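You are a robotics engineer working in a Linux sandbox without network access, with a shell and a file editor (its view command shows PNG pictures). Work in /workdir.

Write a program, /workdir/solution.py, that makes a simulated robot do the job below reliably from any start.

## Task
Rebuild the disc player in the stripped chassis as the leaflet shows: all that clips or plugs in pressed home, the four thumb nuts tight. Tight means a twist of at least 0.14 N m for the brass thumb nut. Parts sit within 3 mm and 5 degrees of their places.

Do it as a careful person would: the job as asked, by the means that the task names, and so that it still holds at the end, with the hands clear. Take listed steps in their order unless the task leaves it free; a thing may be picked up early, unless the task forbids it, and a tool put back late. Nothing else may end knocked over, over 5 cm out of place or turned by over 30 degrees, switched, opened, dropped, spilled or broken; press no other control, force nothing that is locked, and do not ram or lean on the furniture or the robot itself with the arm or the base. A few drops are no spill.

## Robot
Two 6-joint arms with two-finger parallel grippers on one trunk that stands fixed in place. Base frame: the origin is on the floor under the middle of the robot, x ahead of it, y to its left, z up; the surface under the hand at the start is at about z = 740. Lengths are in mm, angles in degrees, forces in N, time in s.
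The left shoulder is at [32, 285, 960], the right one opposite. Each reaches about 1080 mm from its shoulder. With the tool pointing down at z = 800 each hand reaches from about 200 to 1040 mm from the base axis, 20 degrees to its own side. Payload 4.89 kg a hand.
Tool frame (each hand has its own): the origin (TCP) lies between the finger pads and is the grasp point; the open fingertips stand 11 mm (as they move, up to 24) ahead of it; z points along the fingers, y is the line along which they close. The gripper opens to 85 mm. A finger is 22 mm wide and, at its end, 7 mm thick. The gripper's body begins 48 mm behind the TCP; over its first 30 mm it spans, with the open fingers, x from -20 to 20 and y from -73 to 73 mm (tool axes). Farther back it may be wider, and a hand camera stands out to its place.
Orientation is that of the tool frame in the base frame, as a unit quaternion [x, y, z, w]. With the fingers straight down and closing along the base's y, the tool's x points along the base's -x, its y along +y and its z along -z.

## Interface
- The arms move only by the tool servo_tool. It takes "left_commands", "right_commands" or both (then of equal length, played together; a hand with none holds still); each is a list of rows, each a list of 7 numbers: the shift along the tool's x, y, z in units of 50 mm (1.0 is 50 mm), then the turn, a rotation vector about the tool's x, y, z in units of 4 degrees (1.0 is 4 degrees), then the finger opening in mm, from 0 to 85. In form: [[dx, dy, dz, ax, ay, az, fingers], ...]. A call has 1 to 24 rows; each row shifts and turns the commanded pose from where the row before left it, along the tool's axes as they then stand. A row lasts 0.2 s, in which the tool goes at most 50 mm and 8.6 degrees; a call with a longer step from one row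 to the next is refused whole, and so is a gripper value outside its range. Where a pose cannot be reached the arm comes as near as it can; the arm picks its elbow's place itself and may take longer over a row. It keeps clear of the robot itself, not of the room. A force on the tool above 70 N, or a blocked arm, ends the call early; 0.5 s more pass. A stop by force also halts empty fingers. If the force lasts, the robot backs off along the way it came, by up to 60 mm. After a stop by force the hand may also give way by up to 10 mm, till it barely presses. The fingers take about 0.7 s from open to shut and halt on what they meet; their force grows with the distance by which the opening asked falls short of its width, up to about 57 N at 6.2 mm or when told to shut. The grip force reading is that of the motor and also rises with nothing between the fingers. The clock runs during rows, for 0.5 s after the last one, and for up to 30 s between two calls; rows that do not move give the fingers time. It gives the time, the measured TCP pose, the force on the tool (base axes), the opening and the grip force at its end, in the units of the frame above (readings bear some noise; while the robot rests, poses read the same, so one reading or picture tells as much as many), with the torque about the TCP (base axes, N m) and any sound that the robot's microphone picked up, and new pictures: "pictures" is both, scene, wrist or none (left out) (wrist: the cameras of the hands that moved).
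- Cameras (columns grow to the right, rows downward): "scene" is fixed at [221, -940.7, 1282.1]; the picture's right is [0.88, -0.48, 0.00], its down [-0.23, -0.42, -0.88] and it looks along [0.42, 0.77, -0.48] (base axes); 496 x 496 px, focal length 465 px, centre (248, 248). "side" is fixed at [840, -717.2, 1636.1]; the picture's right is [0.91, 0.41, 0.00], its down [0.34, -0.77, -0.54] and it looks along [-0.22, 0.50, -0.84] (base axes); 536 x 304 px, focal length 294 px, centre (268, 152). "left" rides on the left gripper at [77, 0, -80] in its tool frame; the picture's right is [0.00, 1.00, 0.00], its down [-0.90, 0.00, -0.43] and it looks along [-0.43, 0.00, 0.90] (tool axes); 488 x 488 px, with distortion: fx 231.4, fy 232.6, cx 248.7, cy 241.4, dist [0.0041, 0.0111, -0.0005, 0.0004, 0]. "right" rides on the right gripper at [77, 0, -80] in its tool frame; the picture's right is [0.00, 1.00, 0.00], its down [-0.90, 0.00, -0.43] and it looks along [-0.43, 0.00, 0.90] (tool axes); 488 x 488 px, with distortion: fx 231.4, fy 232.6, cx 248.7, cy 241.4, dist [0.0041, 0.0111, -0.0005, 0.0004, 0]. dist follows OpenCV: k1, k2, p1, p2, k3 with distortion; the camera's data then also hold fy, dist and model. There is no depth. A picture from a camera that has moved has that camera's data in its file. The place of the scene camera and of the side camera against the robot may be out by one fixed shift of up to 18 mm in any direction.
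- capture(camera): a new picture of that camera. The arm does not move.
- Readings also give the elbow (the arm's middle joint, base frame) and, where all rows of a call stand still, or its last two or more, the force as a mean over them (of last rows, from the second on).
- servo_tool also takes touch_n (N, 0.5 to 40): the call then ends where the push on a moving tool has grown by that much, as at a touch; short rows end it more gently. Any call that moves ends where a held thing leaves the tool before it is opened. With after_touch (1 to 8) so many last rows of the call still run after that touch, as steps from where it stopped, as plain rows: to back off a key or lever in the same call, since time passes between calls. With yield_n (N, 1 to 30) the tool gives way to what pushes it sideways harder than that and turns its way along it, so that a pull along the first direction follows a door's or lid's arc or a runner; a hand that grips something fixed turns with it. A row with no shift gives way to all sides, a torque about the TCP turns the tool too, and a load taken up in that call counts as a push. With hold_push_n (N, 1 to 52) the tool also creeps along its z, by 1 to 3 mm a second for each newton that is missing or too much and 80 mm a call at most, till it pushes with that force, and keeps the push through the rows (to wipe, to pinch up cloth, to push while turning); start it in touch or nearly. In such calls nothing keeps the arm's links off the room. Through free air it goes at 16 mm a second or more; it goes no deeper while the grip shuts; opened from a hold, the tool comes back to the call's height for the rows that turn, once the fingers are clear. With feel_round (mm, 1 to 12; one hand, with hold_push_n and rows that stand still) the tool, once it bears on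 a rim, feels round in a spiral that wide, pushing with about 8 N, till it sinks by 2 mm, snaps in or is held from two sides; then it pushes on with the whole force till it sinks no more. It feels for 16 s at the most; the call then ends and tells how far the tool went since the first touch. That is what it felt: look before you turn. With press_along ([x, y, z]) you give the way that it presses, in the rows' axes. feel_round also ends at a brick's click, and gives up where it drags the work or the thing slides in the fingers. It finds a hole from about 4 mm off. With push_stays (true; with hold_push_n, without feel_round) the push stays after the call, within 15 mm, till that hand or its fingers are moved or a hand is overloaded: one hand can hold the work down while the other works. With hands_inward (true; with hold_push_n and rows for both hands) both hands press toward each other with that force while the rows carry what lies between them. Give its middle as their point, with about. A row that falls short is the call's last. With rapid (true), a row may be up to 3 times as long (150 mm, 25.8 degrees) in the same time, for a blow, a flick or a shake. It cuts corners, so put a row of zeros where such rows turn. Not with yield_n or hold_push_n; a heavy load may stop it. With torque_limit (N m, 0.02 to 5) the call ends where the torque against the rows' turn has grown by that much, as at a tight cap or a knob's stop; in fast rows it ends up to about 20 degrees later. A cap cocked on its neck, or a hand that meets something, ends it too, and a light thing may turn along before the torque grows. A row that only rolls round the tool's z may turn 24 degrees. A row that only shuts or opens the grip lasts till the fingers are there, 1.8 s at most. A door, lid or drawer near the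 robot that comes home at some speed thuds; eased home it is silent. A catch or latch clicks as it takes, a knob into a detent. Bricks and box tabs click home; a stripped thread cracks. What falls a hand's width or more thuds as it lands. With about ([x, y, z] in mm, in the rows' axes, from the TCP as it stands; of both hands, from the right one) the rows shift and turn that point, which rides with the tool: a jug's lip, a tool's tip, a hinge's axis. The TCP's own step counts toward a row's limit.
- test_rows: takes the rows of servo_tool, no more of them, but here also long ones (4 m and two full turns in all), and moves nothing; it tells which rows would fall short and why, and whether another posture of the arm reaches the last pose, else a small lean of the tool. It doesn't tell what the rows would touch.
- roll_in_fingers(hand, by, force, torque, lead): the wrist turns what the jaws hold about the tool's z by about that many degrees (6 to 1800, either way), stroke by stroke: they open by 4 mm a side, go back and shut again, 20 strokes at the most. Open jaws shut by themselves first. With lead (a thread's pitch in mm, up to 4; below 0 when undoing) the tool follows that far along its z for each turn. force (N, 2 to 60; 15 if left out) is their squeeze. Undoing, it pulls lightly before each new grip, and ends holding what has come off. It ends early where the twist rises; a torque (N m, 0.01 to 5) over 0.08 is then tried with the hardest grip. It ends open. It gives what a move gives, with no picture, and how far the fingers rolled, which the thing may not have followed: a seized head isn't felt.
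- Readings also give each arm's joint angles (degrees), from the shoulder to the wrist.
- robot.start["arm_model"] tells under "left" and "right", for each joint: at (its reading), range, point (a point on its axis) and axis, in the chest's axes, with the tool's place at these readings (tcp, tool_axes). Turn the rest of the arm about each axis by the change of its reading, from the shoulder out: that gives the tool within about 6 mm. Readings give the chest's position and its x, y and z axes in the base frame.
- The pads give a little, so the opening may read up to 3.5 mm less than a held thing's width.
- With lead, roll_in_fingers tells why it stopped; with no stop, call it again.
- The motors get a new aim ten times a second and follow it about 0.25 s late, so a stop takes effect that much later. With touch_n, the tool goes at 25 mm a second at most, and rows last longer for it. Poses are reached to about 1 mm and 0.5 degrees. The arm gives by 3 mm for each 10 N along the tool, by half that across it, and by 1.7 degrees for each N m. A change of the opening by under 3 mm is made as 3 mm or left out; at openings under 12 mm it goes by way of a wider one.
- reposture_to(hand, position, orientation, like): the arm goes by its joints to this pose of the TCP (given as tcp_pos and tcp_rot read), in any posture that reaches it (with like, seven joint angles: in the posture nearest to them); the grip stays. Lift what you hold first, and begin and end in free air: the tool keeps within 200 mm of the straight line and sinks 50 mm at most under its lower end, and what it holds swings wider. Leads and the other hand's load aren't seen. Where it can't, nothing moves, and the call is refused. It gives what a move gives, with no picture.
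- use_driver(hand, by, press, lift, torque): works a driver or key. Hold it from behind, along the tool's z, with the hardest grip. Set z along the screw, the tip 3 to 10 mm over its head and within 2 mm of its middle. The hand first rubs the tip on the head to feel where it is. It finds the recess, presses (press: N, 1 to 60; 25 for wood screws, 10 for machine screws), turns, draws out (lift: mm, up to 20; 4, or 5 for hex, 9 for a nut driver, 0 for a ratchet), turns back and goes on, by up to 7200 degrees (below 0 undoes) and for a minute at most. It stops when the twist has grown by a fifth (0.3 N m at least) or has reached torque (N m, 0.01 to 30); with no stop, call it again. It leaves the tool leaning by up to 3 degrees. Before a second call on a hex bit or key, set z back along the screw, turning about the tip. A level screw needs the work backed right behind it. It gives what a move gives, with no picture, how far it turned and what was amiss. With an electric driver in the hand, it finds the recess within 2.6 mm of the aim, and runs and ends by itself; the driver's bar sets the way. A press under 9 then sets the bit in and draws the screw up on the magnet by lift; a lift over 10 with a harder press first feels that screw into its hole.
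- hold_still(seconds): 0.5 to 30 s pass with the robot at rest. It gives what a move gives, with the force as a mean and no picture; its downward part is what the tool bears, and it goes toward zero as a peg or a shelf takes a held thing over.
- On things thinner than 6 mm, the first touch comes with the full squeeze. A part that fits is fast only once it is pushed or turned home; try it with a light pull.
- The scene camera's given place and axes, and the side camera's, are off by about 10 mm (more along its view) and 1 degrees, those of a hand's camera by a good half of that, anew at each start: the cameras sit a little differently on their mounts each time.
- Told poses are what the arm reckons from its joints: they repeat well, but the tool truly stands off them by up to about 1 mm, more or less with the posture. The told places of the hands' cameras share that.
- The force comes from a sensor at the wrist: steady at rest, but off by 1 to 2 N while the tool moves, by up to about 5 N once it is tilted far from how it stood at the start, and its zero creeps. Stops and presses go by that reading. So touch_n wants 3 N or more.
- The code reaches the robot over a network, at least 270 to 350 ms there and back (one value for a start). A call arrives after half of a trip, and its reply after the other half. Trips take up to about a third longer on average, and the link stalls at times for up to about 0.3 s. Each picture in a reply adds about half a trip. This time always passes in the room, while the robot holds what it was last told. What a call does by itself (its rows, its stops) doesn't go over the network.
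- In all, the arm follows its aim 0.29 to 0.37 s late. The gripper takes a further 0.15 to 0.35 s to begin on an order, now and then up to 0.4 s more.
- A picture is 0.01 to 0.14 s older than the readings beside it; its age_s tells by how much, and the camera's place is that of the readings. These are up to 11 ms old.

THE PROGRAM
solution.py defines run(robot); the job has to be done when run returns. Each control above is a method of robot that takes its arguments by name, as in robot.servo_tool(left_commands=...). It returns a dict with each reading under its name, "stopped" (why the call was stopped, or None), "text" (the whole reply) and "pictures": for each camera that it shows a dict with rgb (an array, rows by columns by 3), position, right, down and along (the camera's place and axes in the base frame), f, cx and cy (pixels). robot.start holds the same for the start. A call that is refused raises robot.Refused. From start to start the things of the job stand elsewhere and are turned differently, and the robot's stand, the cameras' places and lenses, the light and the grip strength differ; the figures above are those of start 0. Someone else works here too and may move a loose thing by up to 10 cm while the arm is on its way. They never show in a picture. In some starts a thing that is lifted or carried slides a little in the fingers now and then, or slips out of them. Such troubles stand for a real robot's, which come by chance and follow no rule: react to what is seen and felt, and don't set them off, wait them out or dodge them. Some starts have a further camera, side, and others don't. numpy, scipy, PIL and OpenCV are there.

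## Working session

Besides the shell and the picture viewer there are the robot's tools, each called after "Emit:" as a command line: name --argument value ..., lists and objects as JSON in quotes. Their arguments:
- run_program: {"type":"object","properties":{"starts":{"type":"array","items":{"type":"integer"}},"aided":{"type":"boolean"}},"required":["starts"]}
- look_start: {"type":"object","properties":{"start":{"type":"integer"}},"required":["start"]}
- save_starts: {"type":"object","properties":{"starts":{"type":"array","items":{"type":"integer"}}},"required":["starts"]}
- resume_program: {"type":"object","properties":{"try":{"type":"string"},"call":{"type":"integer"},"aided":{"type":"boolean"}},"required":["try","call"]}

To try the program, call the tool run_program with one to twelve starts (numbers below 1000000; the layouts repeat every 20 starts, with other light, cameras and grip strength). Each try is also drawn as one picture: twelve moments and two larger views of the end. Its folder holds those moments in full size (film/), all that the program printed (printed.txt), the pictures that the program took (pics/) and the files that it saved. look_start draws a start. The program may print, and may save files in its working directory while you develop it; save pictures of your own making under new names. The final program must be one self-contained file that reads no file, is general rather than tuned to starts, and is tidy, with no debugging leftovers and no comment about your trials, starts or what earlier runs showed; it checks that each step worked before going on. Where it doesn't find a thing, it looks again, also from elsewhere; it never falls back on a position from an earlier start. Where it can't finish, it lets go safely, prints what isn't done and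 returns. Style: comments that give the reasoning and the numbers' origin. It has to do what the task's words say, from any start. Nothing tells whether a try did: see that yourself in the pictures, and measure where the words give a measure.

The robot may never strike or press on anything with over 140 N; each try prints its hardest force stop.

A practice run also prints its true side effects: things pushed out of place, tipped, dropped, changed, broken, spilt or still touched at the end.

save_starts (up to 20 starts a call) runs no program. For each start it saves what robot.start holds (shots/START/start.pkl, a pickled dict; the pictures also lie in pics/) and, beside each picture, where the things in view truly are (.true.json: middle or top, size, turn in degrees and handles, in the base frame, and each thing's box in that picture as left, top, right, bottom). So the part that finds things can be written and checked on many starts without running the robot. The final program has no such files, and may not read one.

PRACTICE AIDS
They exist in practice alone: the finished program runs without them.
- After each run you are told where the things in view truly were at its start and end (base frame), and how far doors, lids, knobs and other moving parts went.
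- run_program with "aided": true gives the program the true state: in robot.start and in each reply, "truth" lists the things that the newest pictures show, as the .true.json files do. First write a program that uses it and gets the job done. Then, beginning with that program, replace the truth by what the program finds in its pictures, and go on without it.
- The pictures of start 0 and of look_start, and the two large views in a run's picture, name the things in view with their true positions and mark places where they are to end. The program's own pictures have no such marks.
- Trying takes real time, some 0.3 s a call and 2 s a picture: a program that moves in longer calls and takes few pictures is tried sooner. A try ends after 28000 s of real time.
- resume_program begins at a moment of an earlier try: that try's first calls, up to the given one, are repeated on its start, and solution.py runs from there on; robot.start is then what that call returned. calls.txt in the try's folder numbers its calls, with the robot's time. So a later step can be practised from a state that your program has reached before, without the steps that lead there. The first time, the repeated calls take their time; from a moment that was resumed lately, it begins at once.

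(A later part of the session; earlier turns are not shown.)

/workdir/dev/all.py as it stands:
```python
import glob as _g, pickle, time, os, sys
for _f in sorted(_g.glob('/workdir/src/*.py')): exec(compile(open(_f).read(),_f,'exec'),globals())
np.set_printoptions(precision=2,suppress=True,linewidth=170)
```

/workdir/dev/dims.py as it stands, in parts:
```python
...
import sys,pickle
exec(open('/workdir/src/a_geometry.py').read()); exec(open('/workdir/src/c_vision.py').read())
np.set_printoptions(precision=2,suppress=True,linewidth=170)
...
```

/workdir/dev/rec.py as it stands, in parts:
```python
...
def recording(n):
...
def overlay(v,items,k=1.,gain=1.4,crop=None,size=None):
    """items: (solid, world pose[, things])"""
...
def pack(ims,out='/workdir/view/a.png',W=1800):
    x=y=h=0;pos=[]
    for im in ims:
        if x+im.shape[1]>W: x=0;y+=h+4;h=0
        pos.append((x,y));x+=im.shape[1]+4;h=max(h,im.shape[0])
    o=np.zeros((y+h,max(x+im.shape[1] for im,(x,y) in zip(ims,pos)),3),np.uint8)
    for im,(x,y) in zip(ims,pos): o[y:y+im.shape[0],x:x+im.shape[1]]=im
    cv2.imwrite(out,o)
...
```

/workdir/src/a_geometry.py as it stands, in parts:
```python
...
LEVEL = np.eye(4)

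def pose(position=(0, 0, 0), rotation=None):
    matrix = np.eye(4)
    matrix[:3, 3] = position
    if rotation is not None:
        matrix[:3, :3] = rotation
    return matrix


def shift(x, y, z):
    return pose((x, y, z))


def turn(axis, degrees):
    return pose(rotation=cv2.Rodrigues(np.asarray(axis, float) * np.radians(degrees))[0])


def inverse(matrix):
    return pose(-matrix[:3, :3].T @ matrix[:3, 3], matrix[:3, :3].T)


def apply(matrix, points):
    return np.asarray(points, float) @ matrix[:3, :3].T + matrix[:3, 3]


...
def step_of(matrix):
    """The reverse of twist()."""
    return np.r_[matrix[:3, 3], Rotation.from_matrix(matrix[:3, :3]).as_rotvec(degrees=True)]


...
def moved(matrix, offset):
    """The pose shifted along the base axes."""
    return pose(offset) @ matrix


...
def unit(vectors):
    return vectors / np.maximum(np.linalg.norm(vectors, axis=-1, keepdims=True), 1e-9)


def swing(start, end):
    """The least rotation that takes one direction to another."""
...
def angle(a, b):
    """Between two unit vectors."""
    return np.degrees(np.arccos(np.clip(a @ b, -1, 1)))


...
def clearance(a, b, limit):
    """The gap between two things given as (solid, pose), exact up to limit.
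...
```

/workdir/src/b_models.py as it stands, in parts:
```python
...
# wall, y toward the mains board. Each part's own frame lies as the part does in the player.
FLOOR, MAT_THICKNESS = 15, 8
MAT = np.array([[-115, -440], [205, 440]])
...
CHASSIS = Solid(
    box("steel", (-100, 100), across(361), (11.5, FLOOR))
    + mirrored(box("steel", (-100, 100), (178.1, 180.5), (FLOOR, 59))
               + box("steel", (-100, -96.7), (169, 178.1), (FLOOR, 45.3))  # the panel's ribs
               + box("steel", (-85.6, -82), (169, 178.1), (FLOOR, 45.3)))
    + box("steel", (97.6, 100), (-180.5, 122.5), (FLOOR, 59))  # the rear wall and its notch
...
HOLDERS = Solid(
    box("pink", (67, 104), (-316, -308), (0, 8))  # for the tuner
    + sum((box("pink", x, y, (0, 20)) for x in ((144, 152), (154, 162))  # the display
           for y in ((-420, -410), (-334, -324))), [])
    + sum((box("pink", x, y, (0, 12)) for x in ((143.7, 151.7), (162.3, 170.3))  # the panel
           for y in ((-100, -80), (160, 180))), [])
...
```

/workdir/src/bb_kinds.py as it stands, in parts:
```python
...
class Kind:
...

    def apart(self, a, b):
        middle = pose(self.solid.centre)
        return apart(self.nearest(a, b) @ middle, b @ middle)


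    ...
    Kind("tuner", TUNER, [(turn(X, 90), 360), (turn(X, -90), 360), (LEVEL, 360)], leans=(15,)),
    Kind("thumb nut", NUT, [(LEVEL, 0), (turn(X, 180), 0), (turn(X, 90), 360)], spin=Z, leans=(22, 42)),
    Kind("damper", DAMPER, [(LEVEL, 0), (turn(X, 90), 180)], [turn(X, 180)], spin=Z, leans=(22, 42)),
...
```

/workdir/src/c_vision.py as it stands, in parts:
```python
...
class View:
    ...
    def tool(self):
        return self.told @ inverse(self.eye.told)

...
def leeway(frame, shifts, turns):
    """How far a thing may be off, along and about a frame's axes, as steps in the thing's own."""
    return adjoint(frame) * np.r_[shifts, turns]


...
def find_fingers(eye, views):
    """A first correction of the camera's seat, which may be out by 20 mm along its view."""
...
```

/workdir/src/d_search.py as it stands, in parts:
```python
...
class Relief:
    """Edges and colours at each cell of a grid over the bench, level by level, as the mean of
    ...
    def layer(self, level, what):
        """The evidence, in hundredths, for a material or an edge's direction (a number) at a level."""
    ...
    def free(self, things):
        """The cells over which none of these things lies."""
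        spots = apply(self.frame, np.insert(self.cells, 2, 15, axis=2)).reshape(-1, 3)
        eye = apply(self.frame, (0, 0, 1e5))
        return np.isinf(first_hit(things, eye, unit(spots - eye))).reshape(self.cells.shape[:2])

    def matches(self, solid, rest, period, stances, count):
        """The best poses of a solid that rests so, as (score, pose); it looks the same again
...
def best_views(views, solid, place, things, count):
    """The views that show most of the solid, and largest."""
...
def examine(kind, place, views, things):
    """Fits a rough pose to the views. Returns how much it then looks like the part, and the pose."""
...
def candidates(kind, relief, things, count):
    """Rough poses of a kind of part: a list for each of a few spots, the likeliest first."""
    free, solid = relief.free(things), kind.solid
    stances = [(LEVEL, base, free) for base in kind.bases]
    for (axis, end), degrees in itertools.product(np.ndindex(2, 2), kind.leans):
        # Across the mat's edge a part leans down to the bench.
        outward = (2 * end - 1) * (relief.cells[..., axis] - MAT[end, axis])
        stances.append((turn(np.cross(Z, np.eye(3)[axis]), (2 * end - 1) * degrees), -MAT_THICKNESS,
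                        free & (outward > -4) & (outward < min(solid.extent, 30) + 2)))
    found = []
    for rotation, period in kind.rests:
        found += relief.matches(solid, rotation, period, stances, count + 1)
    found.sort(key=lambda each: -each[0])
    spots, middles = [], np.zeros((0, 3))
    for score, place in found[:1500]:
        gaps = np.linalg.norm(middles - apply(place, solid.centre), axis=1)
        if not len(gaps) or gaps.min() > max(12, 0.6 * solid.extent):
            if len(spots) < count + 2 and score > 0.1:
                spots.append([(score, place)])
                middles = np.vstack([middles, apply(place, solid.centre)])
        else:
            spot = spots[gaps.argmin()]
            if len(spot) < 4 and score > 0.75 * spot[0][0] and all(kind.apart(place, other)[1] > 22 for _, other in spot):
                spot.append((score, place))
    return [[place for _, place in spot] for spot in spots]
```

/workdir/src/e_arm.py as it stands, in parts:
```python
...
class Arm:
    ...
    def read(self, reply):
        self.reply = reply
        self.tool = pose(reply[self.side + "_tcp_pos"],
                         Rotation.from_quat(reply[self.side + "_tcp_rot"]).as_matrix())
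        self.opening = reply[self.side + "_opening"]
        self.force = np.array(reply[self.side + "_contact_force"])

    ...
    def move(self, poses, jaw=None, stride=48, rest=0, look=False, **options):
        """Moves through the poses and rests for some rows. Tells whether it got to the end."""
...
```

View /workdir/view/a.png

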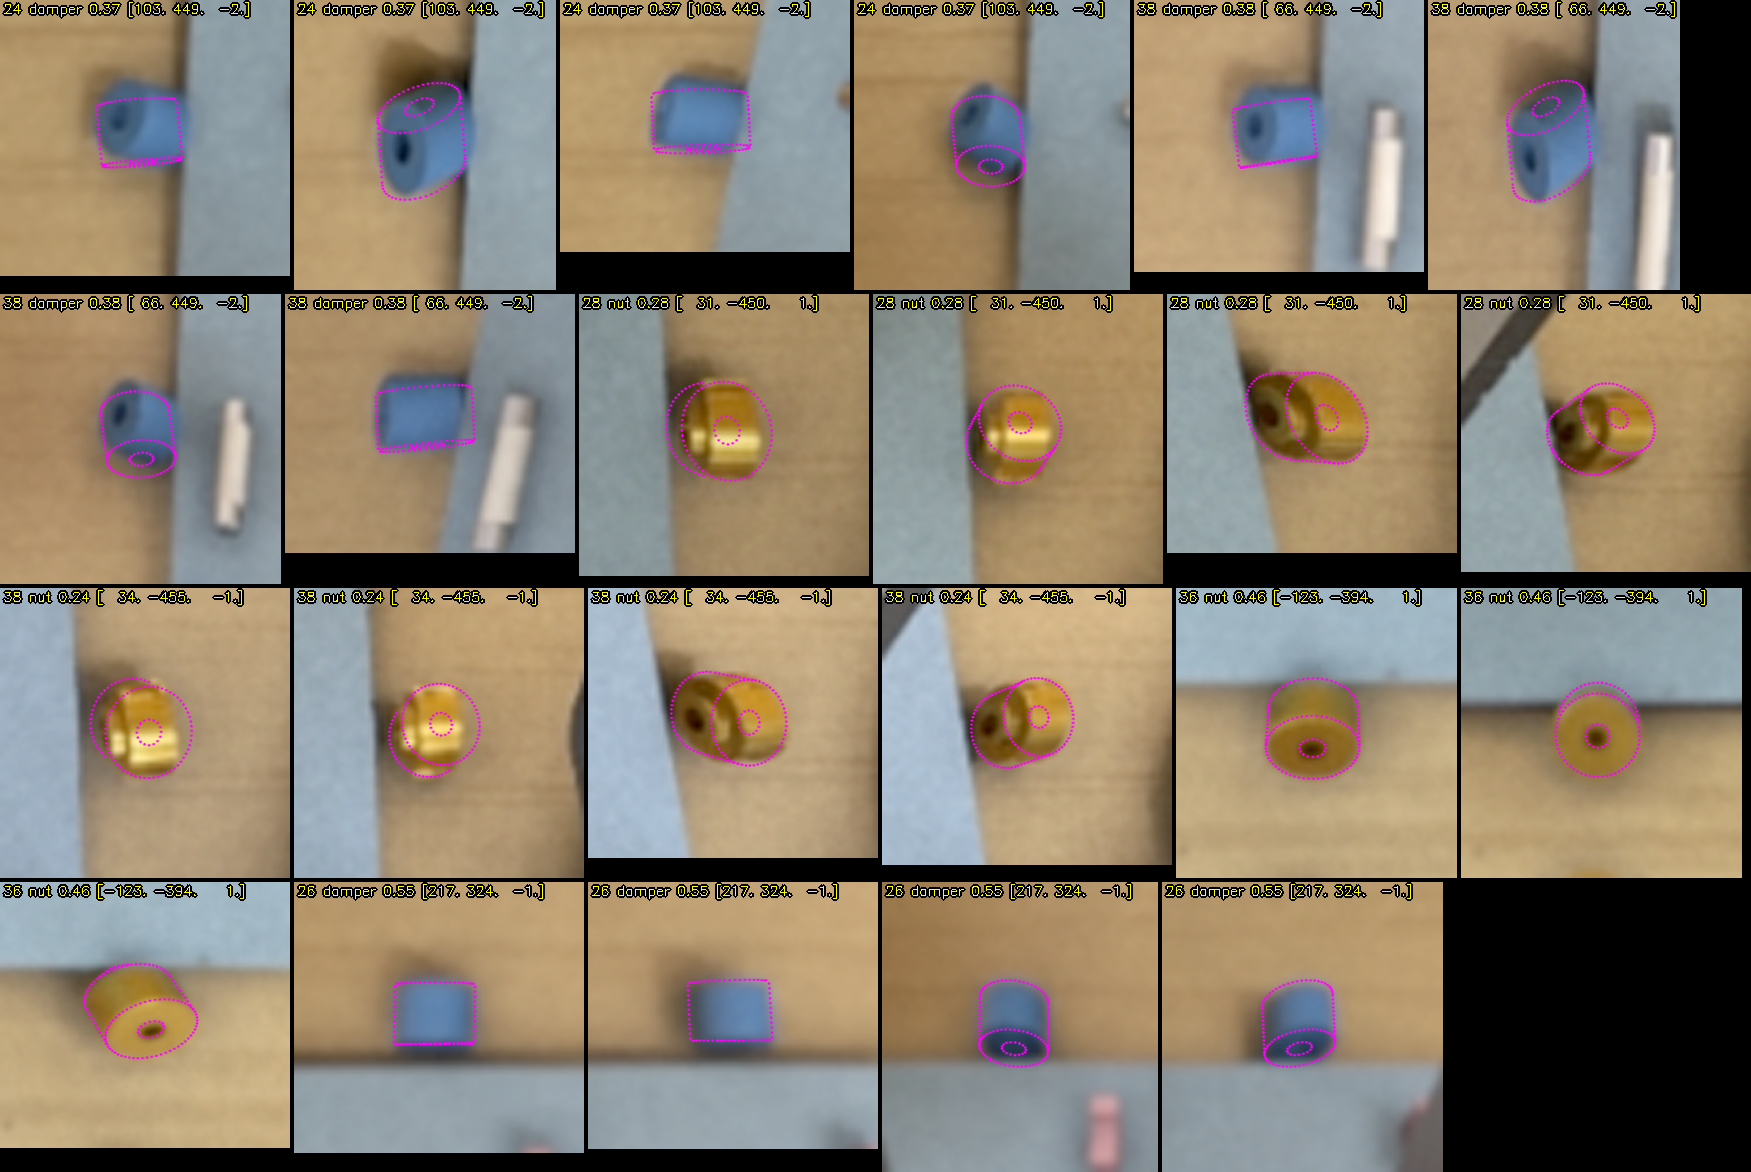

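```bash
cd /workdir && cat > dev/t_f36.py <<'E'
exec(open('/workdir/dev/rec.py').read())
D,E,V=recording(36);F=D['frame'];LP=F@shift(218,-1,-3)@turn(Y,30);fix=[(CHASSIS,F),(LEAFLET,LP)]
vs=[v for v in V['left'] if v.tag=='survey'];K=KINDS['fuse']
R=Relief(vs,F,((150,170),(290,300)),fix)
for spot in candidates(K,R,fix,1):
    for p in spot:
        s,q=examine(K,p,vs,fix);print(step_of(inverse(F)@p),round(s,2),step_of(inverse(F)@q))
m=sorted(R.matches(FUSE,LEVEL,180,[(LEVEL,-8,R.free(fix))],2),key=lambda e:-e[0])
for s,p in m[:4]: print(round(s,2),step_of(inverse(F)@p))
p=F@shift(219,215,-5)@turn(Z,-142+90);print(examine(K,p,vs,fix)[0])
R.layer(-1,0);e,tn,s=R.cache[-1]
a=np.clip(np.linalg.norm(e,axis=2)*400,0,255).astype(np.uint8)
ims=[cv2.resize(np.dstack([a,a,np.maximum(a,(~R.free(fix))*np.uint8(120))]),None,fx=5,fy=5,interpolation=0)]
for v in best_views(vs,FUSE,p,fix,4): ims.append(overlay(v,[(FUSE,p,fix)],crop=25,size=300))
pack(ims)
E
python dev/t_f36.py
```

```text
[218.   218.    -1.21  14.87   9.71 112.94] 0.5 [219.29 214.5   -2.71  22.2   15.2  115.14]
[216.   224.    11.1   -0.     0.   104.21] 0.07 [216.18 225.69  11.26   0.81   1.08 106.61]
[212.   196.    -4.32   1.24  14.97   9.42] 0.1 [210.29 192.41 -10.89   2.15  17.13   1.17]
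0.19 [220.   218.    -4.9   -0.     0.   113.68]
0.17 [224.   220.    -4.9   -0.     0.   123.16]
0.15 [224.   218.    -4.9   -0.     0.   132.63]
0.13 [222.   216.    -4.9   -0.     0.   142.11]
0.4660310943595324
```

View /workdir/view/a.png

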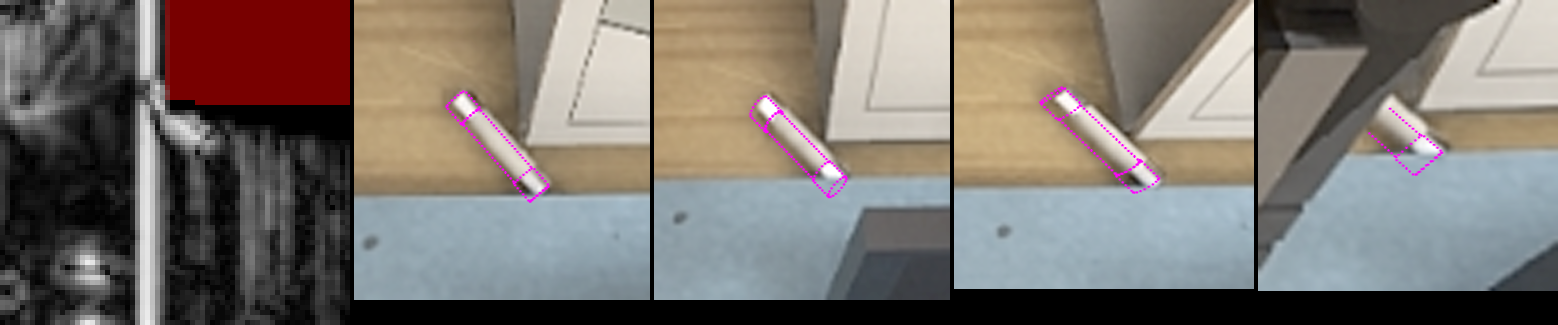

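```bash
cd /workdir && python - <<'E'
s=open('/workdir/src/d_search.py').read()
s=s.replace('''    """Rough poses of a kind of part: a list for each of a few spots, the likeliest first."""''','''    """Rough poses of a kind of part: a list for each of count spots, the likeliest first."""''')
s=s.replace("stances, count + 1)","stances, min(count, 7))").replace("if len(spots) < count + 2 and score > 0.1:","if len(spots) < count and score > 0.1:")
s+='''

def search(kind, count, relief, views, things):
    """Up to count poses at which the views show a part of this kind, the likeliest first.
    In surveys, parts score 0.3 to 0.85 and what merely resembles them 0.3 at most."""
    found = []
    for k, spot in enumerate(candidates(kind, relief, [each for each in things if each[0] is not HOLDERS], count + 8)):
        if k > count and sum(score > 0.36 for score, _ in found) >= count:
            break
        score, place = max((examine(kind, place, views, things) for place in spot), key=first)
        if kind.spin is Z and score > 0.15 and (score < 0.42 or angle(place[:3, 2], Z) > 10):
            score, place = max([(score, place)] + [examine(kind, each, views, things)
                                                   for each in kind.tumbled(place)], key=first)
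        if score > 0.27 and all(clearance((kind.solid, place), (kind.solid, other), 0) > -2 for _, other in found):
            found.append((score, place))
    return [place for _, place in sorted(found, key=first, reverse=True)[:count]]


def find_chassis(views):
    """The chassis's rough pose, its open side toward the robot. Its mat lies on the bench."""
    relief = Relief(views, shift(0, 0, BENCH + MAT_THICKNESS), ((320, -440), (1000, 440)), [], cell=4)
    anywhere = [(LEVEL, CHASSIS.low[:, 2].min(), np.ones(relief.cells.shape[:2], bool))]
    tries = [relief.matches(CHASSIS, turn(Z, yaw), 0, anywhere, 1)[0] for yaw in np.arange(-12, 13, 1.5)]
    place = max(tries, key=first)[1]
    for reach in (10, 6):
        place, worth = fit(CHASSIS, place, views, leeway(LEVEL, (4, 4, 0.3), (0.01, 0.01, 1)), reach=reach)
    return place, worth
'''
open('/workdir/src/d_search.py','w').write(s)
s=open('/workdir/src/a_geometry.py').read()
s=s.replace("def pose(position","def first(items):\n    return items[0]\n\n\ndef pose(position",1);open('/workdir/src/a_geometry.py','w').write(s)
s=open('/workdir/src/b_models.py').read()
s=s.replace("FLOOR, MAT_THICKNESS = 15, 8","BENCH, MAT_THICKNESS, FLOOR = 740, 8, 15");open('/workdir/src/b_models.py','w').write(s)
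s=open('/workdir/src/bb_kinds.py').read()
s=s.replace('''    def apart(self, a, b):''','''    def tumbled(self, place):
        """A round part at the same spot with its axis in all directions, 45 degrees apart."""
        axes = [unit(np.array(axis, float)) for axis in itertools.product((1, 0, -1), repeat=3) if any(axis)]
        return [pose(apply(place, self.solid.centre)) @ swing(Z, axis) @ pose(-self.solid.centre)
                for axis in axes[:13 if self.twins else 26]]

    def apart(self, a, b):''').replace("leans=(22, 42)","leans=(30,)")
open('/workdir/src/bb_kinds.py','w').write(s)
E
cat > dev/t_cha.py <<'E'
exec(open('/workdir/dev/rec.py').read())
for n in map(int,sys.argv[1:]):
    D,E,V=recording(n);F=D['frame'];o=f'{n}'
    for h in V:
        t=time.time();E[h].mount=np.eye(4);E[h].cast=np.array([-.2,.03]);vs=V[h][:2];find_fingers(E[h],vs)
        p,w=find_chassis(vs[1:]);o+=f' {h} {step_of(inverse(F)@p)[[0,1,2,5]]} {w:.2f} {time.time()-t:.1f}s'
    print(o,flush=True)
E
export OMP_NUM_THREADS=1 OPENBLAS_NUM_THREADS=1; (python dev/t_cha.py 20 21 22 23 24 25 26 27 28 29 > /tmp/d1 2>&1 &  python dev/t_cha.py 30 31 32 33 34 35 36 37 38 39 >/tmp/d2 2>&1; wait); cat /tmp/d1 /tmp/d2
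cat > dev/x_fine.py <<'E'
exec(open('/workdir/dev/all.py').read())
def run(robot):
    a=Arm(robot,'right');print(a.limits.T)
    def show(t): print(t,round(a.reply['t'],1),step_of(inverse(a.aim)@a.tool),a.force)
    g=shift(600,-200,950)@DOWN
    a.move([g]);show('long')
    for k in range(3): a.move([],rest=1);show('rest')
    for d in[(.3,0,0),(.3,0,0),(0,.3,0),(0,-.6,0),(0,0,-.3),(1,1,0),(0,0,-30),(0,0,30)]:
        g=moved(g,d);a.move([g]);show(str(d));a.move([],rest=1);show('   rest')
    g=g@turn(Z,60);a.move([g]);show('yaw');a.move([],rest=1);show('   rest');g=g@turn(Z,.3);a.move([g]);show('yaw.3')
    for j in(30,28,20,10,8,0):
        a.move([],j,rest=1);print(j,a.opening,a.reply['right_finger_force'],a.reply['t'])
    print(a.reply['text']);os.system('ps aux | head -20')
E
echo "exec(open('/workdir/dev/x_fine.py').read())" > solution.py
```

```text
20 left [-2.79 -2.18  0.72 -0.31] 0.40 2.8s right [ 4.16 -4.46  0.24  0.01] 0.33 2.7s
21 left [ 3.14  0.94 -0.9   0.34] 0.41 2.8s right [ 0.81  0.57 -0.22  0.32] 0.44 2.8s
22 left [ 1.44 -2.64  1.32  0.4 ] 0.37 2.7s right [-0.64 -2.14 -0.32 -0.34] 0.56 2.7s
23 left [-0.38 -0.16 -0.87 -0.59] 0.42 2.7s right [ 0.12 -0.74 -0.22 -0.8 ] 0.40 2.7s
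24 left [-2.43 -0.31 -0.7  -0.01] 0.46 2.7s right [-1.04  0.75 -0.19 -0.18] 0.47 2.7s
25 left [-1.92 -0.9  -0.66 -0.21] 0.46 2.8s right [-0.74 -1.7  -0.1   0.07] 0.31 2.8s
26 left [ 0.31 -0.71  0.4   0.03] 0.35 2.8s right [-0.25  3.53  0.78 -0.48] 0.45 2.8s
27 left [-0.02 -4.67  0.51 -0.16] 0.40 2.9s right [ 2.   -1.43 -0.18 -0.01] 0.49 2.8s
28 left [-0.74 -1.08 -0.33  0.16] 0.42 2.9s right [-1.48  0.97  0.26  0.21] 0.50 3.0s
29 left [ 0.75 -1.75  0.9  -0.32] 0.36 3.1s right [ 2.04  0.93  1.87 -0.23] 0.47 3.0s
30 left [-2.41 -0.46  0.26 -0.37] 0.44 2.8s right [ 1.21  1.13  0.64 -0.23] 0.48 2.9s
31 left [-0.55 -1.1   0.51 -0.07] 0.43 2.8s right [ 1.67 -0.76  0.94  0.15] 0.38 2.7s
32 left [-1.96  0.17 -0.17  0.26] 0.49 2.7s right [ 1.47 -0.62 -0.41 -0.11] 0.54 2.7s
33 left [-4.96 -2.38 -1.15  0.17] 0.42 2.7s right [-4.14  1.89 -0.98  0.67] 0.47 2.7s
34 left [-1.09 -0.79 -0.56  0.12] 0.43 2.8s right [ 0.89 -2.38 -1.12 -0.44] 0.49 2.8s
35 left [-2.02 -2.67  0.17 -0.32] 0.42 2.8s right [ 1.29 -0.8   0.08 -0.03] 0.42 2.8s
36 left [ 0.61 -0.49  0.75  0.4 ] 0.55 2.8s right [-1.04 -1.78 -0.72  0.3 ] 0.42 2.8s
37 left [ 3.2  -1.1  -0.34 -0.04] 0.45 2.8s right [ 0.87 -0.58  0.02  0.25] 0.50 2.8s
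38 left [ 1.09 -0.13 -0.13  0.  ] 0.43 2.8s right [ 1.37  2.41  1.01 -0.15] 0.45 2.9s
39 left [0.1  1.98 0.35 0.21] 0.45 3.0s right [0.45 0.37 1.05 0.37] 0.39 2.9s
```

Emit:
run_program --starts '[0]'

```text
start 0: the program ran to its end; ended at 40 s after 29 calls; force stops 0; side effects: none; picture: runs/009_start0/film.png
truly, at the start (base frame, mm): stripped player chassis middle [577.0, -75.0, 777.0], turned -90.0 degrees; mains switch block middle [701.0, 339.0, 762.0], turned 77.0 degrees; blue rubber damper middle [298.0, 323.0, 746.0], turned 168.0 degrees; blue rubber damper middle [307.0, 283.0, 746.0], turned -122.0 degrees; blue rubber damper middle [760.0, 185.0, 754.0], turned -33.0 degrees; blue rubber damper middle [602.0, 374.0, 747.0], turned -180.0 degrees; black disc drive middle [516.0, 212.0, 764.0], turned -16.0 degrees; blue display board middle [794.0, -505.0, 751.0], turned -58.0 degrees; black front panel middle [734.0, -35.0, 771.0], turned -90.0 degrees; brown mains board middle [684.0, 215.0, 762.0], turned 0.0 degrees; green decoder board middle [550.0, -337.0, 762.0], turned -90.0 degrees; white ceramic fuse middle [808.0, 297.0, 743.0], turned -143.0 degrees; finned cooler middle [669.0, -324.0, 758.0], turned 25.0 degrees; tuner module middle [655.0, -438.0, 754.0], turned 167.0 degrees; brass thumb nut middle [515.0, -410.0, 754.0], turned -179.0 degrees; brass thumb nut middle [609.0, -477.0, 754.0], turned 46.0 degrees
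truly, at the end (base frame, mm): stripped player chassis middle [577.0, -75.0, 777.0], turned -90.0 degrees; mains switch block middle [701.0, 339.0, 762.0], turned 77.0 degrees; blue rubber damper middle [298.0, 323.0, 746.0], turned 168.0 degrees; blue rubber damper middle [307.0, 283.0, 746.0], turned -122.0 degrees; blue rubber damper middle [760.0, 185.0, 754.0], turned -33.0 degrees; blue rubber damper middle [602.0, 374.0, 747.0], turned -180.0 degrees; black disc drive middle [516.0, 212.0, 764.0], turned -16.0 degrees; blue display board middle [794.0, -505.0, 751.0], turned -58.0 degrees; black front panel middle [734.0, -35.0, 771.0], turned -90.0 degrees; brown mains board middle [684.0, 215.0, 762.0], turned 0.0 degrees; green decoder board middle [550.0, -337.0, 762.0], turned -90.0 degrees; white ceramic fuse middle [808.0, 297.0, 743.0], turned -143.0 degrees; finned cooler middle [669.0, -324.0, 758.0], turned 25.0 degrees; tuner module middle [655.0, -438.0, 754.0], turned 167.0 degrees; brass thumb nut middle [515.0, -410.0, 754.0], turned -179.0 degrees; brass thumb nut middle [609.0, -477.0, 754.0], turned 46.0 degrees
t_joint angles: [11.6, 20.4, 0.0, 85.5, 105.9, 89.9, 11.6]
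left_elbow: [204.1, 383.0, 1358.0]
right_tcp_pos: [601.2, -199.6, 949.9]
right_tcp_rot: [0.501, 0.865, -0.001, -0.001]
right_contact_force: [-0.3, -1.2, -0.1]
right_mean force: [-0.28, -1.08, -0.23]
right_moment: [0.16, -0.04, -0.01]
right_opening: 0.0
right_finger_force: 43.8
right_joint angles: [8.9, 16.2, 0.0, 100.4, 116.6, 90.0, 69.1]
right_elbow: [175.9, -394.9, 1368.1]
right joints allow a turn about the tool's z of: [100.0, -240.0]
chest position: [-0.0, -0.0, 960.0]
chest axes: [[1.0, 0.0, 0.0], [0.0, 1.0, 0.0], [0.0, 0.0, 1.0]]
USER       PID %CPU %MEM    VSZ   RSS TTY      STAT START   TIME COMMAND
root         1  0.4  0.3  67080 14752 ?        S<Ll 09:53   0:19 /process_api --firecracker-init --addr 0.0.0.0:2024 --max-ws-buffer-size 32768 --block-local-connections --log-vsock-port 5002 --control-vsock-port 5001 --listen-vsock-port 2024 --tcp-readiness-only --auth-required
root         2  0.0  0.0      0     0 ?        S    09:53   0:00 [kthreadd]
root         3  0.0  0.0      0     0 ?        S    09:53   0:00 [pool_workqueue_release]
root         4  0.0  0.0      0     0 ?        I<   09:53   0:00 [kworker/R-rcu_gp]
root         5  0.0  0.0      0     0 ?        I<   09:53   0:00 [kworker/R-sync_wq]
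root         6  0.0  0.0      0     0 ?        I<   09:53   0:00 [kworker/R-kvfree_rcu_reclaim]
root         7  0.0  0.0      0     0 ?        I<   09:53   0:00 [kworker/R-slub_flushwq]
root         8  0.0  0.0      0     0 ?        I<   09:53   0:00 [kworker/R-netns]
root        10  0.0  0.0      0     0 ?        I<   09:53   0:00 [kworker/0:0H-kblockd]
root        13  0.0  0.0      0     0 ?        I<   09:53   0:00 [kworker/R-mm_percpu_wq]
root        14  0.0  0.0      0     0 ?        S    09:53   0:00 [ksoftirqd/0]
root        15  0.0  0.0      0     0 ?        I    09:53   0:00 [rcu_preempt]
root        16  0.0  0.0      0     0 ?        S    09:53   0:00 [rcu_exp_par_gp_kthread_worker/0]
root        17  0.0  0.0      0     0 ?        S    09:53   0:00 [rcu_exp_gp_kthread_worker]
root        18  0.0  0.0      0     0 ?        S    09:53   0:00 [migration/0]
root        19  0.0  0.0      0     0 ?        I<   09:53   0:00 [kworker/R-vmap_drain]
root        20  0.0  0.0      0     0 ?        I<   09:53   0:00 [kworker/R-vmap_drain_helpers]
root        21  0.0  0.0      0     0 ?        S    09:53   0:00 [cpuhp/0]
root        22  0.0  0.0      0     0 ?        S    09:53   0:00 [cpuhp/1]
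```

```bash
cd /workdir && head -c 3500 runs/009_start0/printed.txt
```

```text
[[-166.  -91.    6.  -62. -166. -171.]
 [ 166.  108.  160.  269.  166.  171.]]
long 1.7 [ 0.2  -0.8   0.    0.23  0.23 -0.11] [-0.1  0.   0.3]
rest 2.9 [ 0.3  -0.9  -0.1   0.    0.   -0.11] [ 0.1 -0.4  0.6]
rest 4.2 [ 0.3  -0.9   0.    0.    0.   -0.11] [ 0.2 -0.3  0.5]
rest 5.4 [ 0.3  -0.9   0.    0.    0.   -0.11] [ 0.  -0.2  0.9]
(0.3, 0, 0) 6.6 [ 0.6  -0.9   0.    0.    0.   -0.11] [ 0.1 -0.2  0.4]
   rest 7.9 [ 0.6  -0.9   0.    0.    0.   -0.11] [ 0.2 -0.4  0.6]
(0.3, 0, 0) 9.1 [ 0.2  -0.7  -0.1   0.    0.   -0.11] [ 0.  -0.6  0.1]
   rest 10.3 [ 0.1  -0.7  -0.1   0.    0.   -0.11] [ 0.  -1.   0.2]
(0, 0.3, 0) 11.6 [ 0.1  -1.    0.    0.    0.   -0.11] [ 0.  -0.8  0.2]
   rest 12.8 [ 0.1  -1.   -0.1   0.    0.   -0.11] [ 0.1 -1.3  0.2]
(0, -0.6, 0) 14.0 [ 0.1  -0.4   0.    0.    0.   -0.11] [-0.1 -0.8  0.1]
   rest 15.3 [ 0.1  -0.4  -0.1   0.    0.   -0.11] [-0.1 -0.6  0. ]
(0, 0, -0.3) 16.5 [ 0.1  -0.4  -0.3   0.    0.   -0.11] [ 0.2 -0.7  0.1]
   rest 17.7 [ 0.1  -0.4  -0.3   0.    0.   -0.11] [ 0.2 -0.8  0.2]
(1, 1, 0) 18.9 [ 0.6  -0.4  -0.1   0.    0.   -0.11] [-0.2 -0.8  0.5]
   rest 20.2 [ 0.6  -0.4  -0.1   0.    0.   -0.11] [-0.1 -0.8  0.6]
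(0, 0, -30) 21.4 [ 0.2  -0.5  -0.4  -0.    0.11 -0.11] [-0.1 -0.5  0.4]
   rest 22.6 [ 0.3  -0.5  -0.3   0.    0.   -0.11] [ 0.  -0.6  0.3]
(0, 0, 30) 23.9 [ 0.5  -0.4  -0.1   0.    0.   -0.11] [0.1 0.1 0.3]
   rest 25.1 [ 0.3  -0.4  -0.2   0.    0.   -0.11] [ 0.   0.1 -0.1]
yaw 27.7 [-0.06 -0.5  -0.2   0.16  0.04  0.26] [-0.4 -1.  -0.4]
   rest 29.0 [-0.06 -0.5  -0.2   0.16  0.04  0.16] [-0.5 -1.1 -0.4]
yaw.3 30.2 [-0.06 -0.5  -0.2   0.16  0.04 -0.14] [-0.5 -1.1 -0.2]
30 30.4 0.0 32.2
28 27.6 0.0 34.2
20 19.6 0.0 35.8
10 9.2 0.1 37.4
8 9.2 0.1 38.7
0 0.0 43.8 40.1
t: 40.1
left_tcp_pos: [645.8, 162.9, 1008.9]
left_tcp_rot: [-0.001, 1.0, -0.001, 0.0]
left_contact_force: [0.0, -0.3, 0.1]
left_mean force: [-0.08, -0.09, -0.12]
left_moment: [0.04, 0.01, 0.0]
left_opening: 85.2
left_finger_force: 0.1
left_joint angles: [11.6, 20.4, 0.0, 85.5, 105.9, 89.9, 11.6]
left_elbow: [204.1, 383.0, 1358.0]
right_tcp_pos: [601.2, -199.6, 949.9]
right_tcp_rot: [0.501, 0.865, -0.001, -0.001]
right_contact_force: [-0.3, -1.2, -0.1]
right_mean force: [-0.28, -1.08, -0.23]
right_moment: [0.16, -0.04, -0.01]
right_opening: 0.0
right_finger_force: 43.8
right_joint angles: [8.9, 16.2, 0.0, 100.4, 116.6, 90.0, 69.1]
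right_elbow: [175.9, -394.9, 1368.1]
right joints allow a turn about the tool's z of: [100.0, -240.0]
chest position: [-0.0, -0.0, 960.0]
chest axes: [[1.0, 0.0, 0.0], [0.0, 1.0, 0.0], [0.0, 0.0, 1.0]]
USER       PID %CPU %MEM    VSZ   RSS TTY      STAT START   TIME COMMAND
root         1  0.4  0.3  67080 14752 ?        S<Ll 09:53   0:19 /process_api --firecracker-init --addr 0.0.0.0:2024 --max-ws-buffer-size 32768 --block-local-connections --log-vsock-port 5002 --control-vsock-port 5001 --listen-vsock-port 2024 --tcp-readiness-only --auth-required
root         2  0.0  0.0      0     0 ?        S    09:53   0:00 [kthreadd]
root         3  0.0  0.0      0     0 ?        S    09:53   0:00 [pool_workqueue_release]
root         4  0.0  0.0      0     0 ?        I<   09:53   0:00 [kworker/R-rcu_gp]
root         5  0.0  0.0      0     0 ?        I<   09:53   0:00 [kworker/R-sync_wq]
root         6  0.0  0.0      0     0 ?        I<   09:53   0:00 [kworker/R-kvfree_rcu_reclaim]
root         7  0.0  0.0      0     0 ?        I<   09:53   0:00 [kworker/R-slub_flushwq]
root         8  0.0  0.0      0     0 ?   
```

```bash
cd /workdir && cat > dev/x_fine.py <<'E'
exec(open('/workdir/dev/all.py').read())
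def run(robot):
    a=Arm(robot,'right');f=open('log.txt','w')
    g0=g=shift(600,-200,950)@DOWN
    a.move([g])
    for ax in(Y,X):
        o=[]
        for k in list(range(1,11))+list(range(9,-6,-1)):
            g=moved(g0,ax*k*.2);a.move([g]);o.append((k*.2,*(a.tool[:3,3]-g0[:3,3])))
        print(np.array(o).T.round(1),file=f)
    rng=np.random.default_rng(0)
    for t in range(6):
        goal=moved(g0,rng.uniform(-40,40,3));a.move([goal]);o=[]
        for k in range(5):
            e=goal[:3,3]-a.tool[:3,3];o.append(e.round(1).tolist());a.move([moved(a.aim,e)])
        print(o,file=f)
    a.move([],look=True);print({k:v for k,v in a.reply['pictures']['right'].items() if k!='rgb'},file=f);f.close()
E
```

```text
(no output)
```

Emit:
run_program --starts '[1]'

```text
start 1: the program crashed; ended at 108 s after 87 calls; force stops 0; side effects: none; picture: runs/010_start1/film.png
truly, at the start (base frame, mm): stripped player chassis middle [577.0, -75.0, 777.0], turned -90.0 degrees; mains switch block middle [632.0, 361.0, 762.0], turned -71.0 degrees; blue rubber damper middle [452.0, 259.0, 746.0], turned -50.0 degrees; blue rubber damper middle [398.0, 132.0, 746.0], turned -67.0 degrees; blue rubber damper middle [666.0, 304.0, 754.0], turned 152.0 degrees; blue rubber damper middle [767.0, 148.0, 754.0], turned 8.0 degrees; black disc drive middle [547.0, 210.0, 764.0], turned -90.0 degrees; blue display board middle [779.0, -505.0, 753.0], turned 41.0 degrees; black front panel middle [734.0, -35.0, 771.0], turned -90.0 degrees; brown mains board middle [684.0, 215.0, 762.0], turned 0.0 degrees; green decoder board middle [488.0, -325.0, 762.0], turned -98.0 degrees; white ceramic fuse middle [800.0, 209.0, 743.0], turned -44.0 degrees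; finned cooler middle [618.0, -325.0, 758.0], turned -149.0 degrees; tuner module middle [612.0, -389.0, 754.0], turned -110.0 degrees; brass thumb nut middle [667.0, -418.0, 754.0], turned 92.0 degrees; brass thumb nut middle [642.0, -467.0, 754.0], turned -116.0 degrees
truly, at the end (base frame, mm): stripped player chassis middle [577.0, -75.0, 777.0], turned -90.0 degrees; mains switch block middle [632.0, 361.0, 762.0], turned -71.0 degrees; blue rubber damper middle [452.0, 259.0, 746.0], turned -50.0 degrees; blue rubber damper middle [398.0, 132.0, 746.0], turned -67.0 degrees; blue rubber damper middle [666.0, 304.0, 754.0], turned 152.0 degrees; blue rubber damper middle [767.0, 148.0, 754.0], turned 8.0 degrees; black disc drive middle [547.0, 210.0, 764.0], turned -90.0 degrees; blue display board middle [779.0, -505.0, 753.0], turned 41.0 degrees; black front panel middle [734.0, -35.0, 771.0], turned -90.0 degrees; brown mains board middle [684.0, 215.0, 762.0], turned 0.0 degrees; green decoder board middle [488.0, -325.0, 762.0], turned -98.0 degrees; white ceramic fuse middle [800.0, 209.0, 743.0], turned -44.0 degrees; finned cooler middle [618.0, -325.0, 758.0], turned -149.0 degrees; tuner module middle [612.0, -389.0, 754.0], turned -110.0 degrees; brass thumb nut middle [667.0, -418.0, 754.0], turned 92.0 degrees; brass thumb nut middle [642.0, -467.0, 754.0], turned -116.0 degrees
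Traceback (most recent call last):
  File "<string>", line 17, in run
KeyError: 'right'
```

```bash
cd /workdir && cat runs/010_start1/log.txt
```

```text
[[ 0.2  0.4  0.6  0.8  1.   1.2  1.4  1.6  1.8  2.   1.8  1.6  1.4  1.2  1.   0.8  0.6  0.4  0.2  0.  -0.2 -0.4 -0.6 -0.8 -1. ]
 [ 0.5  0.5  0.5  0.9  0.9  0.9  0.9  0.   0.3  0.3  0.3  0.3 -0.1 -0.2 -0.2  1.   1.   0.6  0.6  0.6  0.6  0.6  0.1  0.   0. ]
 [ 0.4  0.4  0.4  1.5  1.4  1.4  1.4  1.9  2.5  2.5  2.5  2.5  1.7  1.7  1.7  1.3  1.3  0.4  0.5  0.5  0.5  0.5 -0.6 -0.6 -0.6]
 [ 0.   0.1  0.   0.1  0.1  0.1  0.1  0.2  0.1  0.1  0.1  0.1  0.3  0.2  0.2  0.1  0.1  0.   0.   0.   0.   0.   0.   0.   0. ]]
[[ 0.2  0.4  0.6  0.8  1.   1.2  1.4  1.6  1.8  2.   1.8  1.6  1.4  1.2  1.   0.8  0.6  0.4  0.2  0.  -0.2 -0.4 -0.6 -0.8 -1. ]
 [ 0.4  0.4  0.4  1.5  1.5  1.5  1.5  1.5  2.3  2.3  2.3  2.3  2.3  1.3  1.3  1.3  1.   1.   1.   0.2  0.2  0.2  0.2  0.2 -0.9]
 [ 0.3  0.3  0.3  0.2  0.2  0.2  0.2  0.2  0.5  0.4  0.4  0.4  0.4  0.8  0.8  0.8 -0.1  0.   0.   0.4  0.4  0.3  0.3  0.3  0.5]
 [-0.1 -0.1 -0.1  0.   0.1  0.1  0.1  0.1 -0.1  0.   0.   0.   0.   0.1  0.   0.1  0.2  0.1  0.2  0.1  0.   0.   0.   0.   0.1]]
[[-0.3, -0.6, -0.4], [0.3, 0.2, 0.6], [-0.8, 0.7, -0.6], [-0.1, -0.6, 0.4], [0.2, 0.4, -0.6]]
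[[-0.4, -0.7, -0.6], [-0.2, 0.5, 0.5], [-0.3, 0.5, 0.5], [0.1, -1.2, -0.7], [-0.5, 0.5, 0.1]]
[[-0.7, -0.7, -0.4], [0.0, 0.4, -0.3], [-0.1, 0.3, 0.7], [-0.1, 0.1, -0.5], [0.6, -1.0, 0.8]]
[[-0.5, -1.2, -0.6], [0.1, -0.0, 0.3], [0.1, -0.1, 0.3], [-1.0, 0.5, -0.8], [0.9, -0.2, 0.5]]
[[-0.1, -0.9, 0.2], [-0.5, 0.5, 0.2], [0.3, -0.0, -0.9], [-0.1, -0.8, 0.2], [0.4, 0.2, -0.0]]
[[-0.2, -1.2, -0.4], [-0.2, 0.2, 0.1], [-0.2, 0.2, 0.2], [-0.2, 0.2, 0.2], [-0.1, 0.1, -0.8]]
```

Emit:
run_program --starts '[11,16,9,0]'

```text
start 11: the program ran to its end; ended at 89 s after 28 calls; force stops 0; side effects: none; picture: runs/011_start11/film.png
truly, at the start (base frame, mm): stripped player chassis middle [677.0, 75.0, 777.0], turned -90.0 degrees; mains switch block middle [802.0, 466.0, 762.0], turned -142.0 degrees; blue rubber damper middle [622.0, 473.0, 754.0], turned -70.0 degrees; blue rubber damper middle [629.0, 508.0, 754.0], turned -104.0 degrees; blue rubber damper middle [694.0, 524.0, 749.0], turned 161.0 degrees; blue rubber damper middle [802.0, 527.0, 747.0], turned -1.0 degrees; black disc drive middle [605.0, 363.0, 764.0], turned 104.0 degrees; blue display board middle [889.0, -353.0, 752.0], turned 50.0 degrees; black front panel middle [834.0, 115.0, 771.0], turned -90.0 degrees; brown mains board middle [784.0, 365.0, 762.0], turned 0.0 degrees; green decoder board middle [650.0, -187.0, 762.0], turned -90.0 degrees; white ceramic fuse middle [876.0, 475.0, 751.0], turned 44.0 degrees; finned cooler middle [717.0, -281.0, 758.0], turned -6.0 degrees; tuner module middle [766.0, -237.0, 766.0], turned -90.0 degrees; brass thumb nut middle [629.0, -266.0, 754.0], turned -15.0 degrees; brass thumb nut middle [568.0, -326.0, 754.0],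 turned -150.0 degrees
truly, at the end (base frame, mm): stripped player chassis middle [677.0, 75.0, 777.0], turned -90.0 degrees; mains switch block middle [802.0, 466.0, 762.0], turned -142.0 degrees; blue rubber damper middle [622.0, 473.0, 754.0], turned -70.0 degrees; blue rubber damper middle [629.0, 508.0, 754.0], turned -104.0 degrees; blue rubber damper middle [694.0, 524.0, 749.0], turned 161.0 degrees; blue rubber damper middle [802.0, 527.0, 747.0], turned -1.0 degrees; black disc drive middle [605.0, 363.0, 764.0], turned 104.0 degrees; blue display board middle [889.0, -353.0, 752.0], turned 50.0 degrees; black front panel middle [834.0, 115.0, 771.0], turned -90.0 degrees; brown mains board middle [784.0, 365.0, 762.0], turned 0.0 degrees; green decoder board middle [650.0, -187.0, 762.0], turned -90.0 degrees; white ceramic fuse middle [876.0, 475.0, 751.0], turned 44.0 degrees; finned cooler middle [717.0, -281.0, 758.0], turned -6.0 degrees; tuner module middle [766.0, -237.0, 766.0], turned -90.0 degrees; brass thumb nut middle [629.0, -266.0, 754.0], turned -15.0 degrees; brass thumb nut middle [568.0, -326.0, 754.0], turned -150.0 degrees

start 16: the program ran to its end; ended at 87 s after 28 calls; force stops 0; side effects: none; picture: runs/011_start16/film.png
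truly, at the start (base frame, mm): stripped player chassis middle [677.0, 75.0, 777.0], turned -90.0 degrees; mains switch block middle [860.0, 472.0, 762.0], turned 165.0 degrees; blue rubber damper middle [491.0, 455.0, 746.0], turned -53.0 degrees; blue rubber damper middle [512.0, 346.0, 746.0], turned -90.0 degrees; blue rubber damper middle [785.0, 467.0, 754.0], turned -73.0 degrees; blue rubber damper middle [694.0, 508.0, 754.0], turned 145.0 degrees; black disc drive middle [647.0, 360.0, 764.0], turned -90.0 degrees; blue display board middle [826.0, -297.0, 766.0], turned -90.0 degrees; black front panel middle [834.0, 115.0, 771.0], turned -90.0 degrees; brown mains board middle [784.0, 365.0, 762.0], turned 0.0 degrees; green decoder board middle [650.0, -187.0, 762.0], turned -90.0 degrees; white ceramic fuse middle [896.0, 290.0, 743.0], turned -142.0 degrees; finned cooler middle [767.0, -292.0, 758.0], turned -120.0 degrees; tuner module middle [787.0, -179.0, 754.0], turned 102.0 degrees; brass thumb nut middle [706.0, -261.0, 754.0], turned 2.0 degrees; brass thumb nut middle [554.0, -319.0, 749.0], turned 160.0 degrees
truly, at the end (base frame, mm): stripped player chassis middle [677.0, 75.0, 777.0], turned -90.0 degrees; mains switch block middle [860.0, 472.0, 762.0], turned 165.0 degrees; blue rubber damper middle [491.0, 455.0, 746.0], turned -53.0 degrees; blue rubber damper middle [512.0, 346.0, 746.0], turned -90.0 degrees; blue rubber damper middle [785.0, 467.0, 754.0], turned -73.0 degrees; blue rubber damper middle [694.0, 508.0, 754.0], turned 145.0 degrees; black disc drive middle [647.0, 360.0, 764.0], turned -90.0 degrees; blue display board middle [826.0, -297.0, 766.0], turned -90.0 degrees; black front panel middle [834.0,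 115.0, 771.0], turned -90.0 degrees; brown mains board middle [784.0, 365.0, 762.0], turned 0.0 degrees; green decoder board middle [650.0, -187.0, 762.0], turned -90.0 degrees; finned cooler middle [767.0, -292.0, 758.0], turned -120.0 degrees; tuner module middle [787.0, -179.0, 754.0], turned 102.0 degrees; brass thumb nut middle [706.0, -261.0, 754.0], turned 2.0 degrees; brass thumb nut middle [554.0, -319.0, 749.0], turned 160.0 degrees; brass thumb nut middle [705.0, -309.0, 754.0], turned 119.0 degrees

start 9: the program ran to its end; ended at 87 s after 28 calls; force stops 0; side effects: none; picture: runs/011_start9/film.png
truly, at the start (base frame, mm): stripped player chassis middle [727.0, 25.0, 777.0], turned -90.0 degrees; mains switch block middle [819.0, 434.0, 762.0], turned 180.0 degrees; blue rubber damper middle [680.0, 475.0, 746.0], turned -93.0 degrees; blue rubber damper middle [624.0, 422.0, 754.0], turned 37.0 degrees; blue rubber damper middle [924.0, 273.0, 754.0], turned -148.0 degrees; black disc drive middle [697.0, 310.0, 764.0], turned -90.0 degrees; blue display board middle [936.0, -358.0, 752.0], turned 135.0 degrees; black front panel middle [884.0, 65.0, 771.0], turned -90.0 degrees; brown mains board middle [834.0, 315.0, 762.0], turned 0.0 degrees; green decoder board middle [700.0, -237.0, 762.0], turned -90.0 degrees; white ceramic fuse middle [921.0, 327.0, 751.0], turned -81.0 degrees; finned cooler middle [814.0, -213.0, 758.0], turned -90.0 degrees; tuner module middle [816.0, -287.0, 766.0], turned -90.0 degrees; brass thumb nut middle [730.0, -357.0, 754.0], turned 60.0 degrees; brass thumb nut middle [791.0, -378.0, 754.0], turned -153.0 degrees; brass thumb nut middle [790.0, -330.0, 754.0], turned 66.0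 degrees
truly, at the end (base frame, mm): stripped player chassis middle [727.0, 25.0, 777.0], turned -90.0 degrees; mains switch block middle [819.0, 434.0, 762.0], turned 180.0 degrees; blue rubber damper middle [680.0, 475.0, 746.0], turned -93.0 degrees; blue rubber damper middle [624.0, 422.0, 754.0], turned 37.0 degrees; black disc drive middle [697.0, 310.0, 764.0], turned -90.0 degrees; blue display board middle [936.0, -358.0, 752.0], turned 135.0 degrees; black front panel middle [884.0, 65.0, 771.0], turned -90.0 degrees; brown mains board middle [834.0, 315.0, 762.0], turned 0.0 degrees; green decoder board middle [700.0, -237.0, 762.0], turned -90.0 degrees; finned cooler middle [814.0, -213.0, 758.0], turned -90.0 degrees; tuner module middle [816.0, -287.0, 766.0], turned -90.0 degrees; brass thumb nut middle [730.0, -357.0, 754.0], turned 60.0 degrees; brass thumb nut middle [791.0, -378.0, 754.0], turned -153.0 degrees; brass thumb nut middle [790.0, -330.0, 754.0], turned 66.0 degrees; brass thumb nut middle [655.0, -396.0, 754.0], turned -156.0 degrees; grey clamp bridge middle [890.0, -215.0, 755.0], turned -90.0 degrees

start 0: the program ran to its end; ended at 86 s after 28 calls; force stops 0; side effects: none; picture: runs/011_start0/film.png
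truly, at the start (base frame, mm): stripped player chassis middle [577.0, -75.0, 777.0], turned -90.0 degrees; mains switch block middle [701.0, 339.0, 762.0], turned 77.0 degrees; blue rubber damper middle [298.0, 323.0, 746.0], turned 168.0 degrees; blue rubber damper middle [307.0, 283.0, 746.0], turned -122.0 degrees; blue rubber damper middle [760.0, 185.0, 754.0], turned -33.0 degrees; blue rubber damper middle [602.0, 374.0, 747.0], turned -180.0 degrees; black disc drive middle [516.0, 212.0, 764.0], turned -16.0 degrees; blue display board middle [794.0, -505.0, 751.0], turned -58.0 degrees; black front panel middle [734.0, -35.0, 771.0], turned -90.0 degrees; brown mains board middle [684.0, 215.0, 762.0], turned 0.0 degrees; green decoder board middle [550.0, -337.0, 762.0], turned -90.0 degrees; white ceramic fuse middle [808.0, 297.0, 743.0], turned -143.0 degrees; finned cooler middle [669.0, -324.0, 758.0], turned 25.0 degrees; tuner module middle [655.0, -438.0, 754.0], turned 167.0 degrees; brass thumb nut middle [515.0, -410.0, 754.0], turned -179.0 degrees; brass thumb nut middle [609.0, -477.0, 754.0], turned 46.0 degrees
truly, at the end (base frame, mm): stripped player chassis middle [577.0, -75.0, 777.0], turned -90.0 degrees; mains switch block middle [701.0, 339.0, 762.0], turned 77.0 degrees; blue rubber damper middle [298.0, 323.0, 746.0], turned 168.0 degrees; blue rubber damper middle [307.0, 283.0, 746.0], turned -122.0 degrees; blue rubber damper middle [602.0, 374.0, 747.0], turned -180.0 degrees; black disc drive middle [516.0, 212.0, 764.0], turned -16.0 degrees; blue display board middle [794.0, -505.0, 751.0], turned -58.0 degrees; black front panel middle [734.0, -35.0, 771.0], turned -90.0 degrees; brown mains board middle [684.0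, 215.0, 762.0], turned 0.0 degrees; green decoder board middle [550.0, -337.0, 762.0], turned -90.0 degrees; finned cooler middle [669.0, -324.0, 758.0], turned 25.0 degrees; tuner module middle [655.0, -438.0, 754.0], turned 167.0 degrees; brass thumb nut middle [515.0, -410.0, 754.0], turned -179.0 degrees; brass thumb nut middle [609.0, -477.0, 754.0], turned 46.0 degrees; brass thumb nut middle [685.0, -404.0, 754.0], turned 79.0 degrees; brass thumb nut middle [424.0, -496.0, 746.0], turned 80.0 degrees
```

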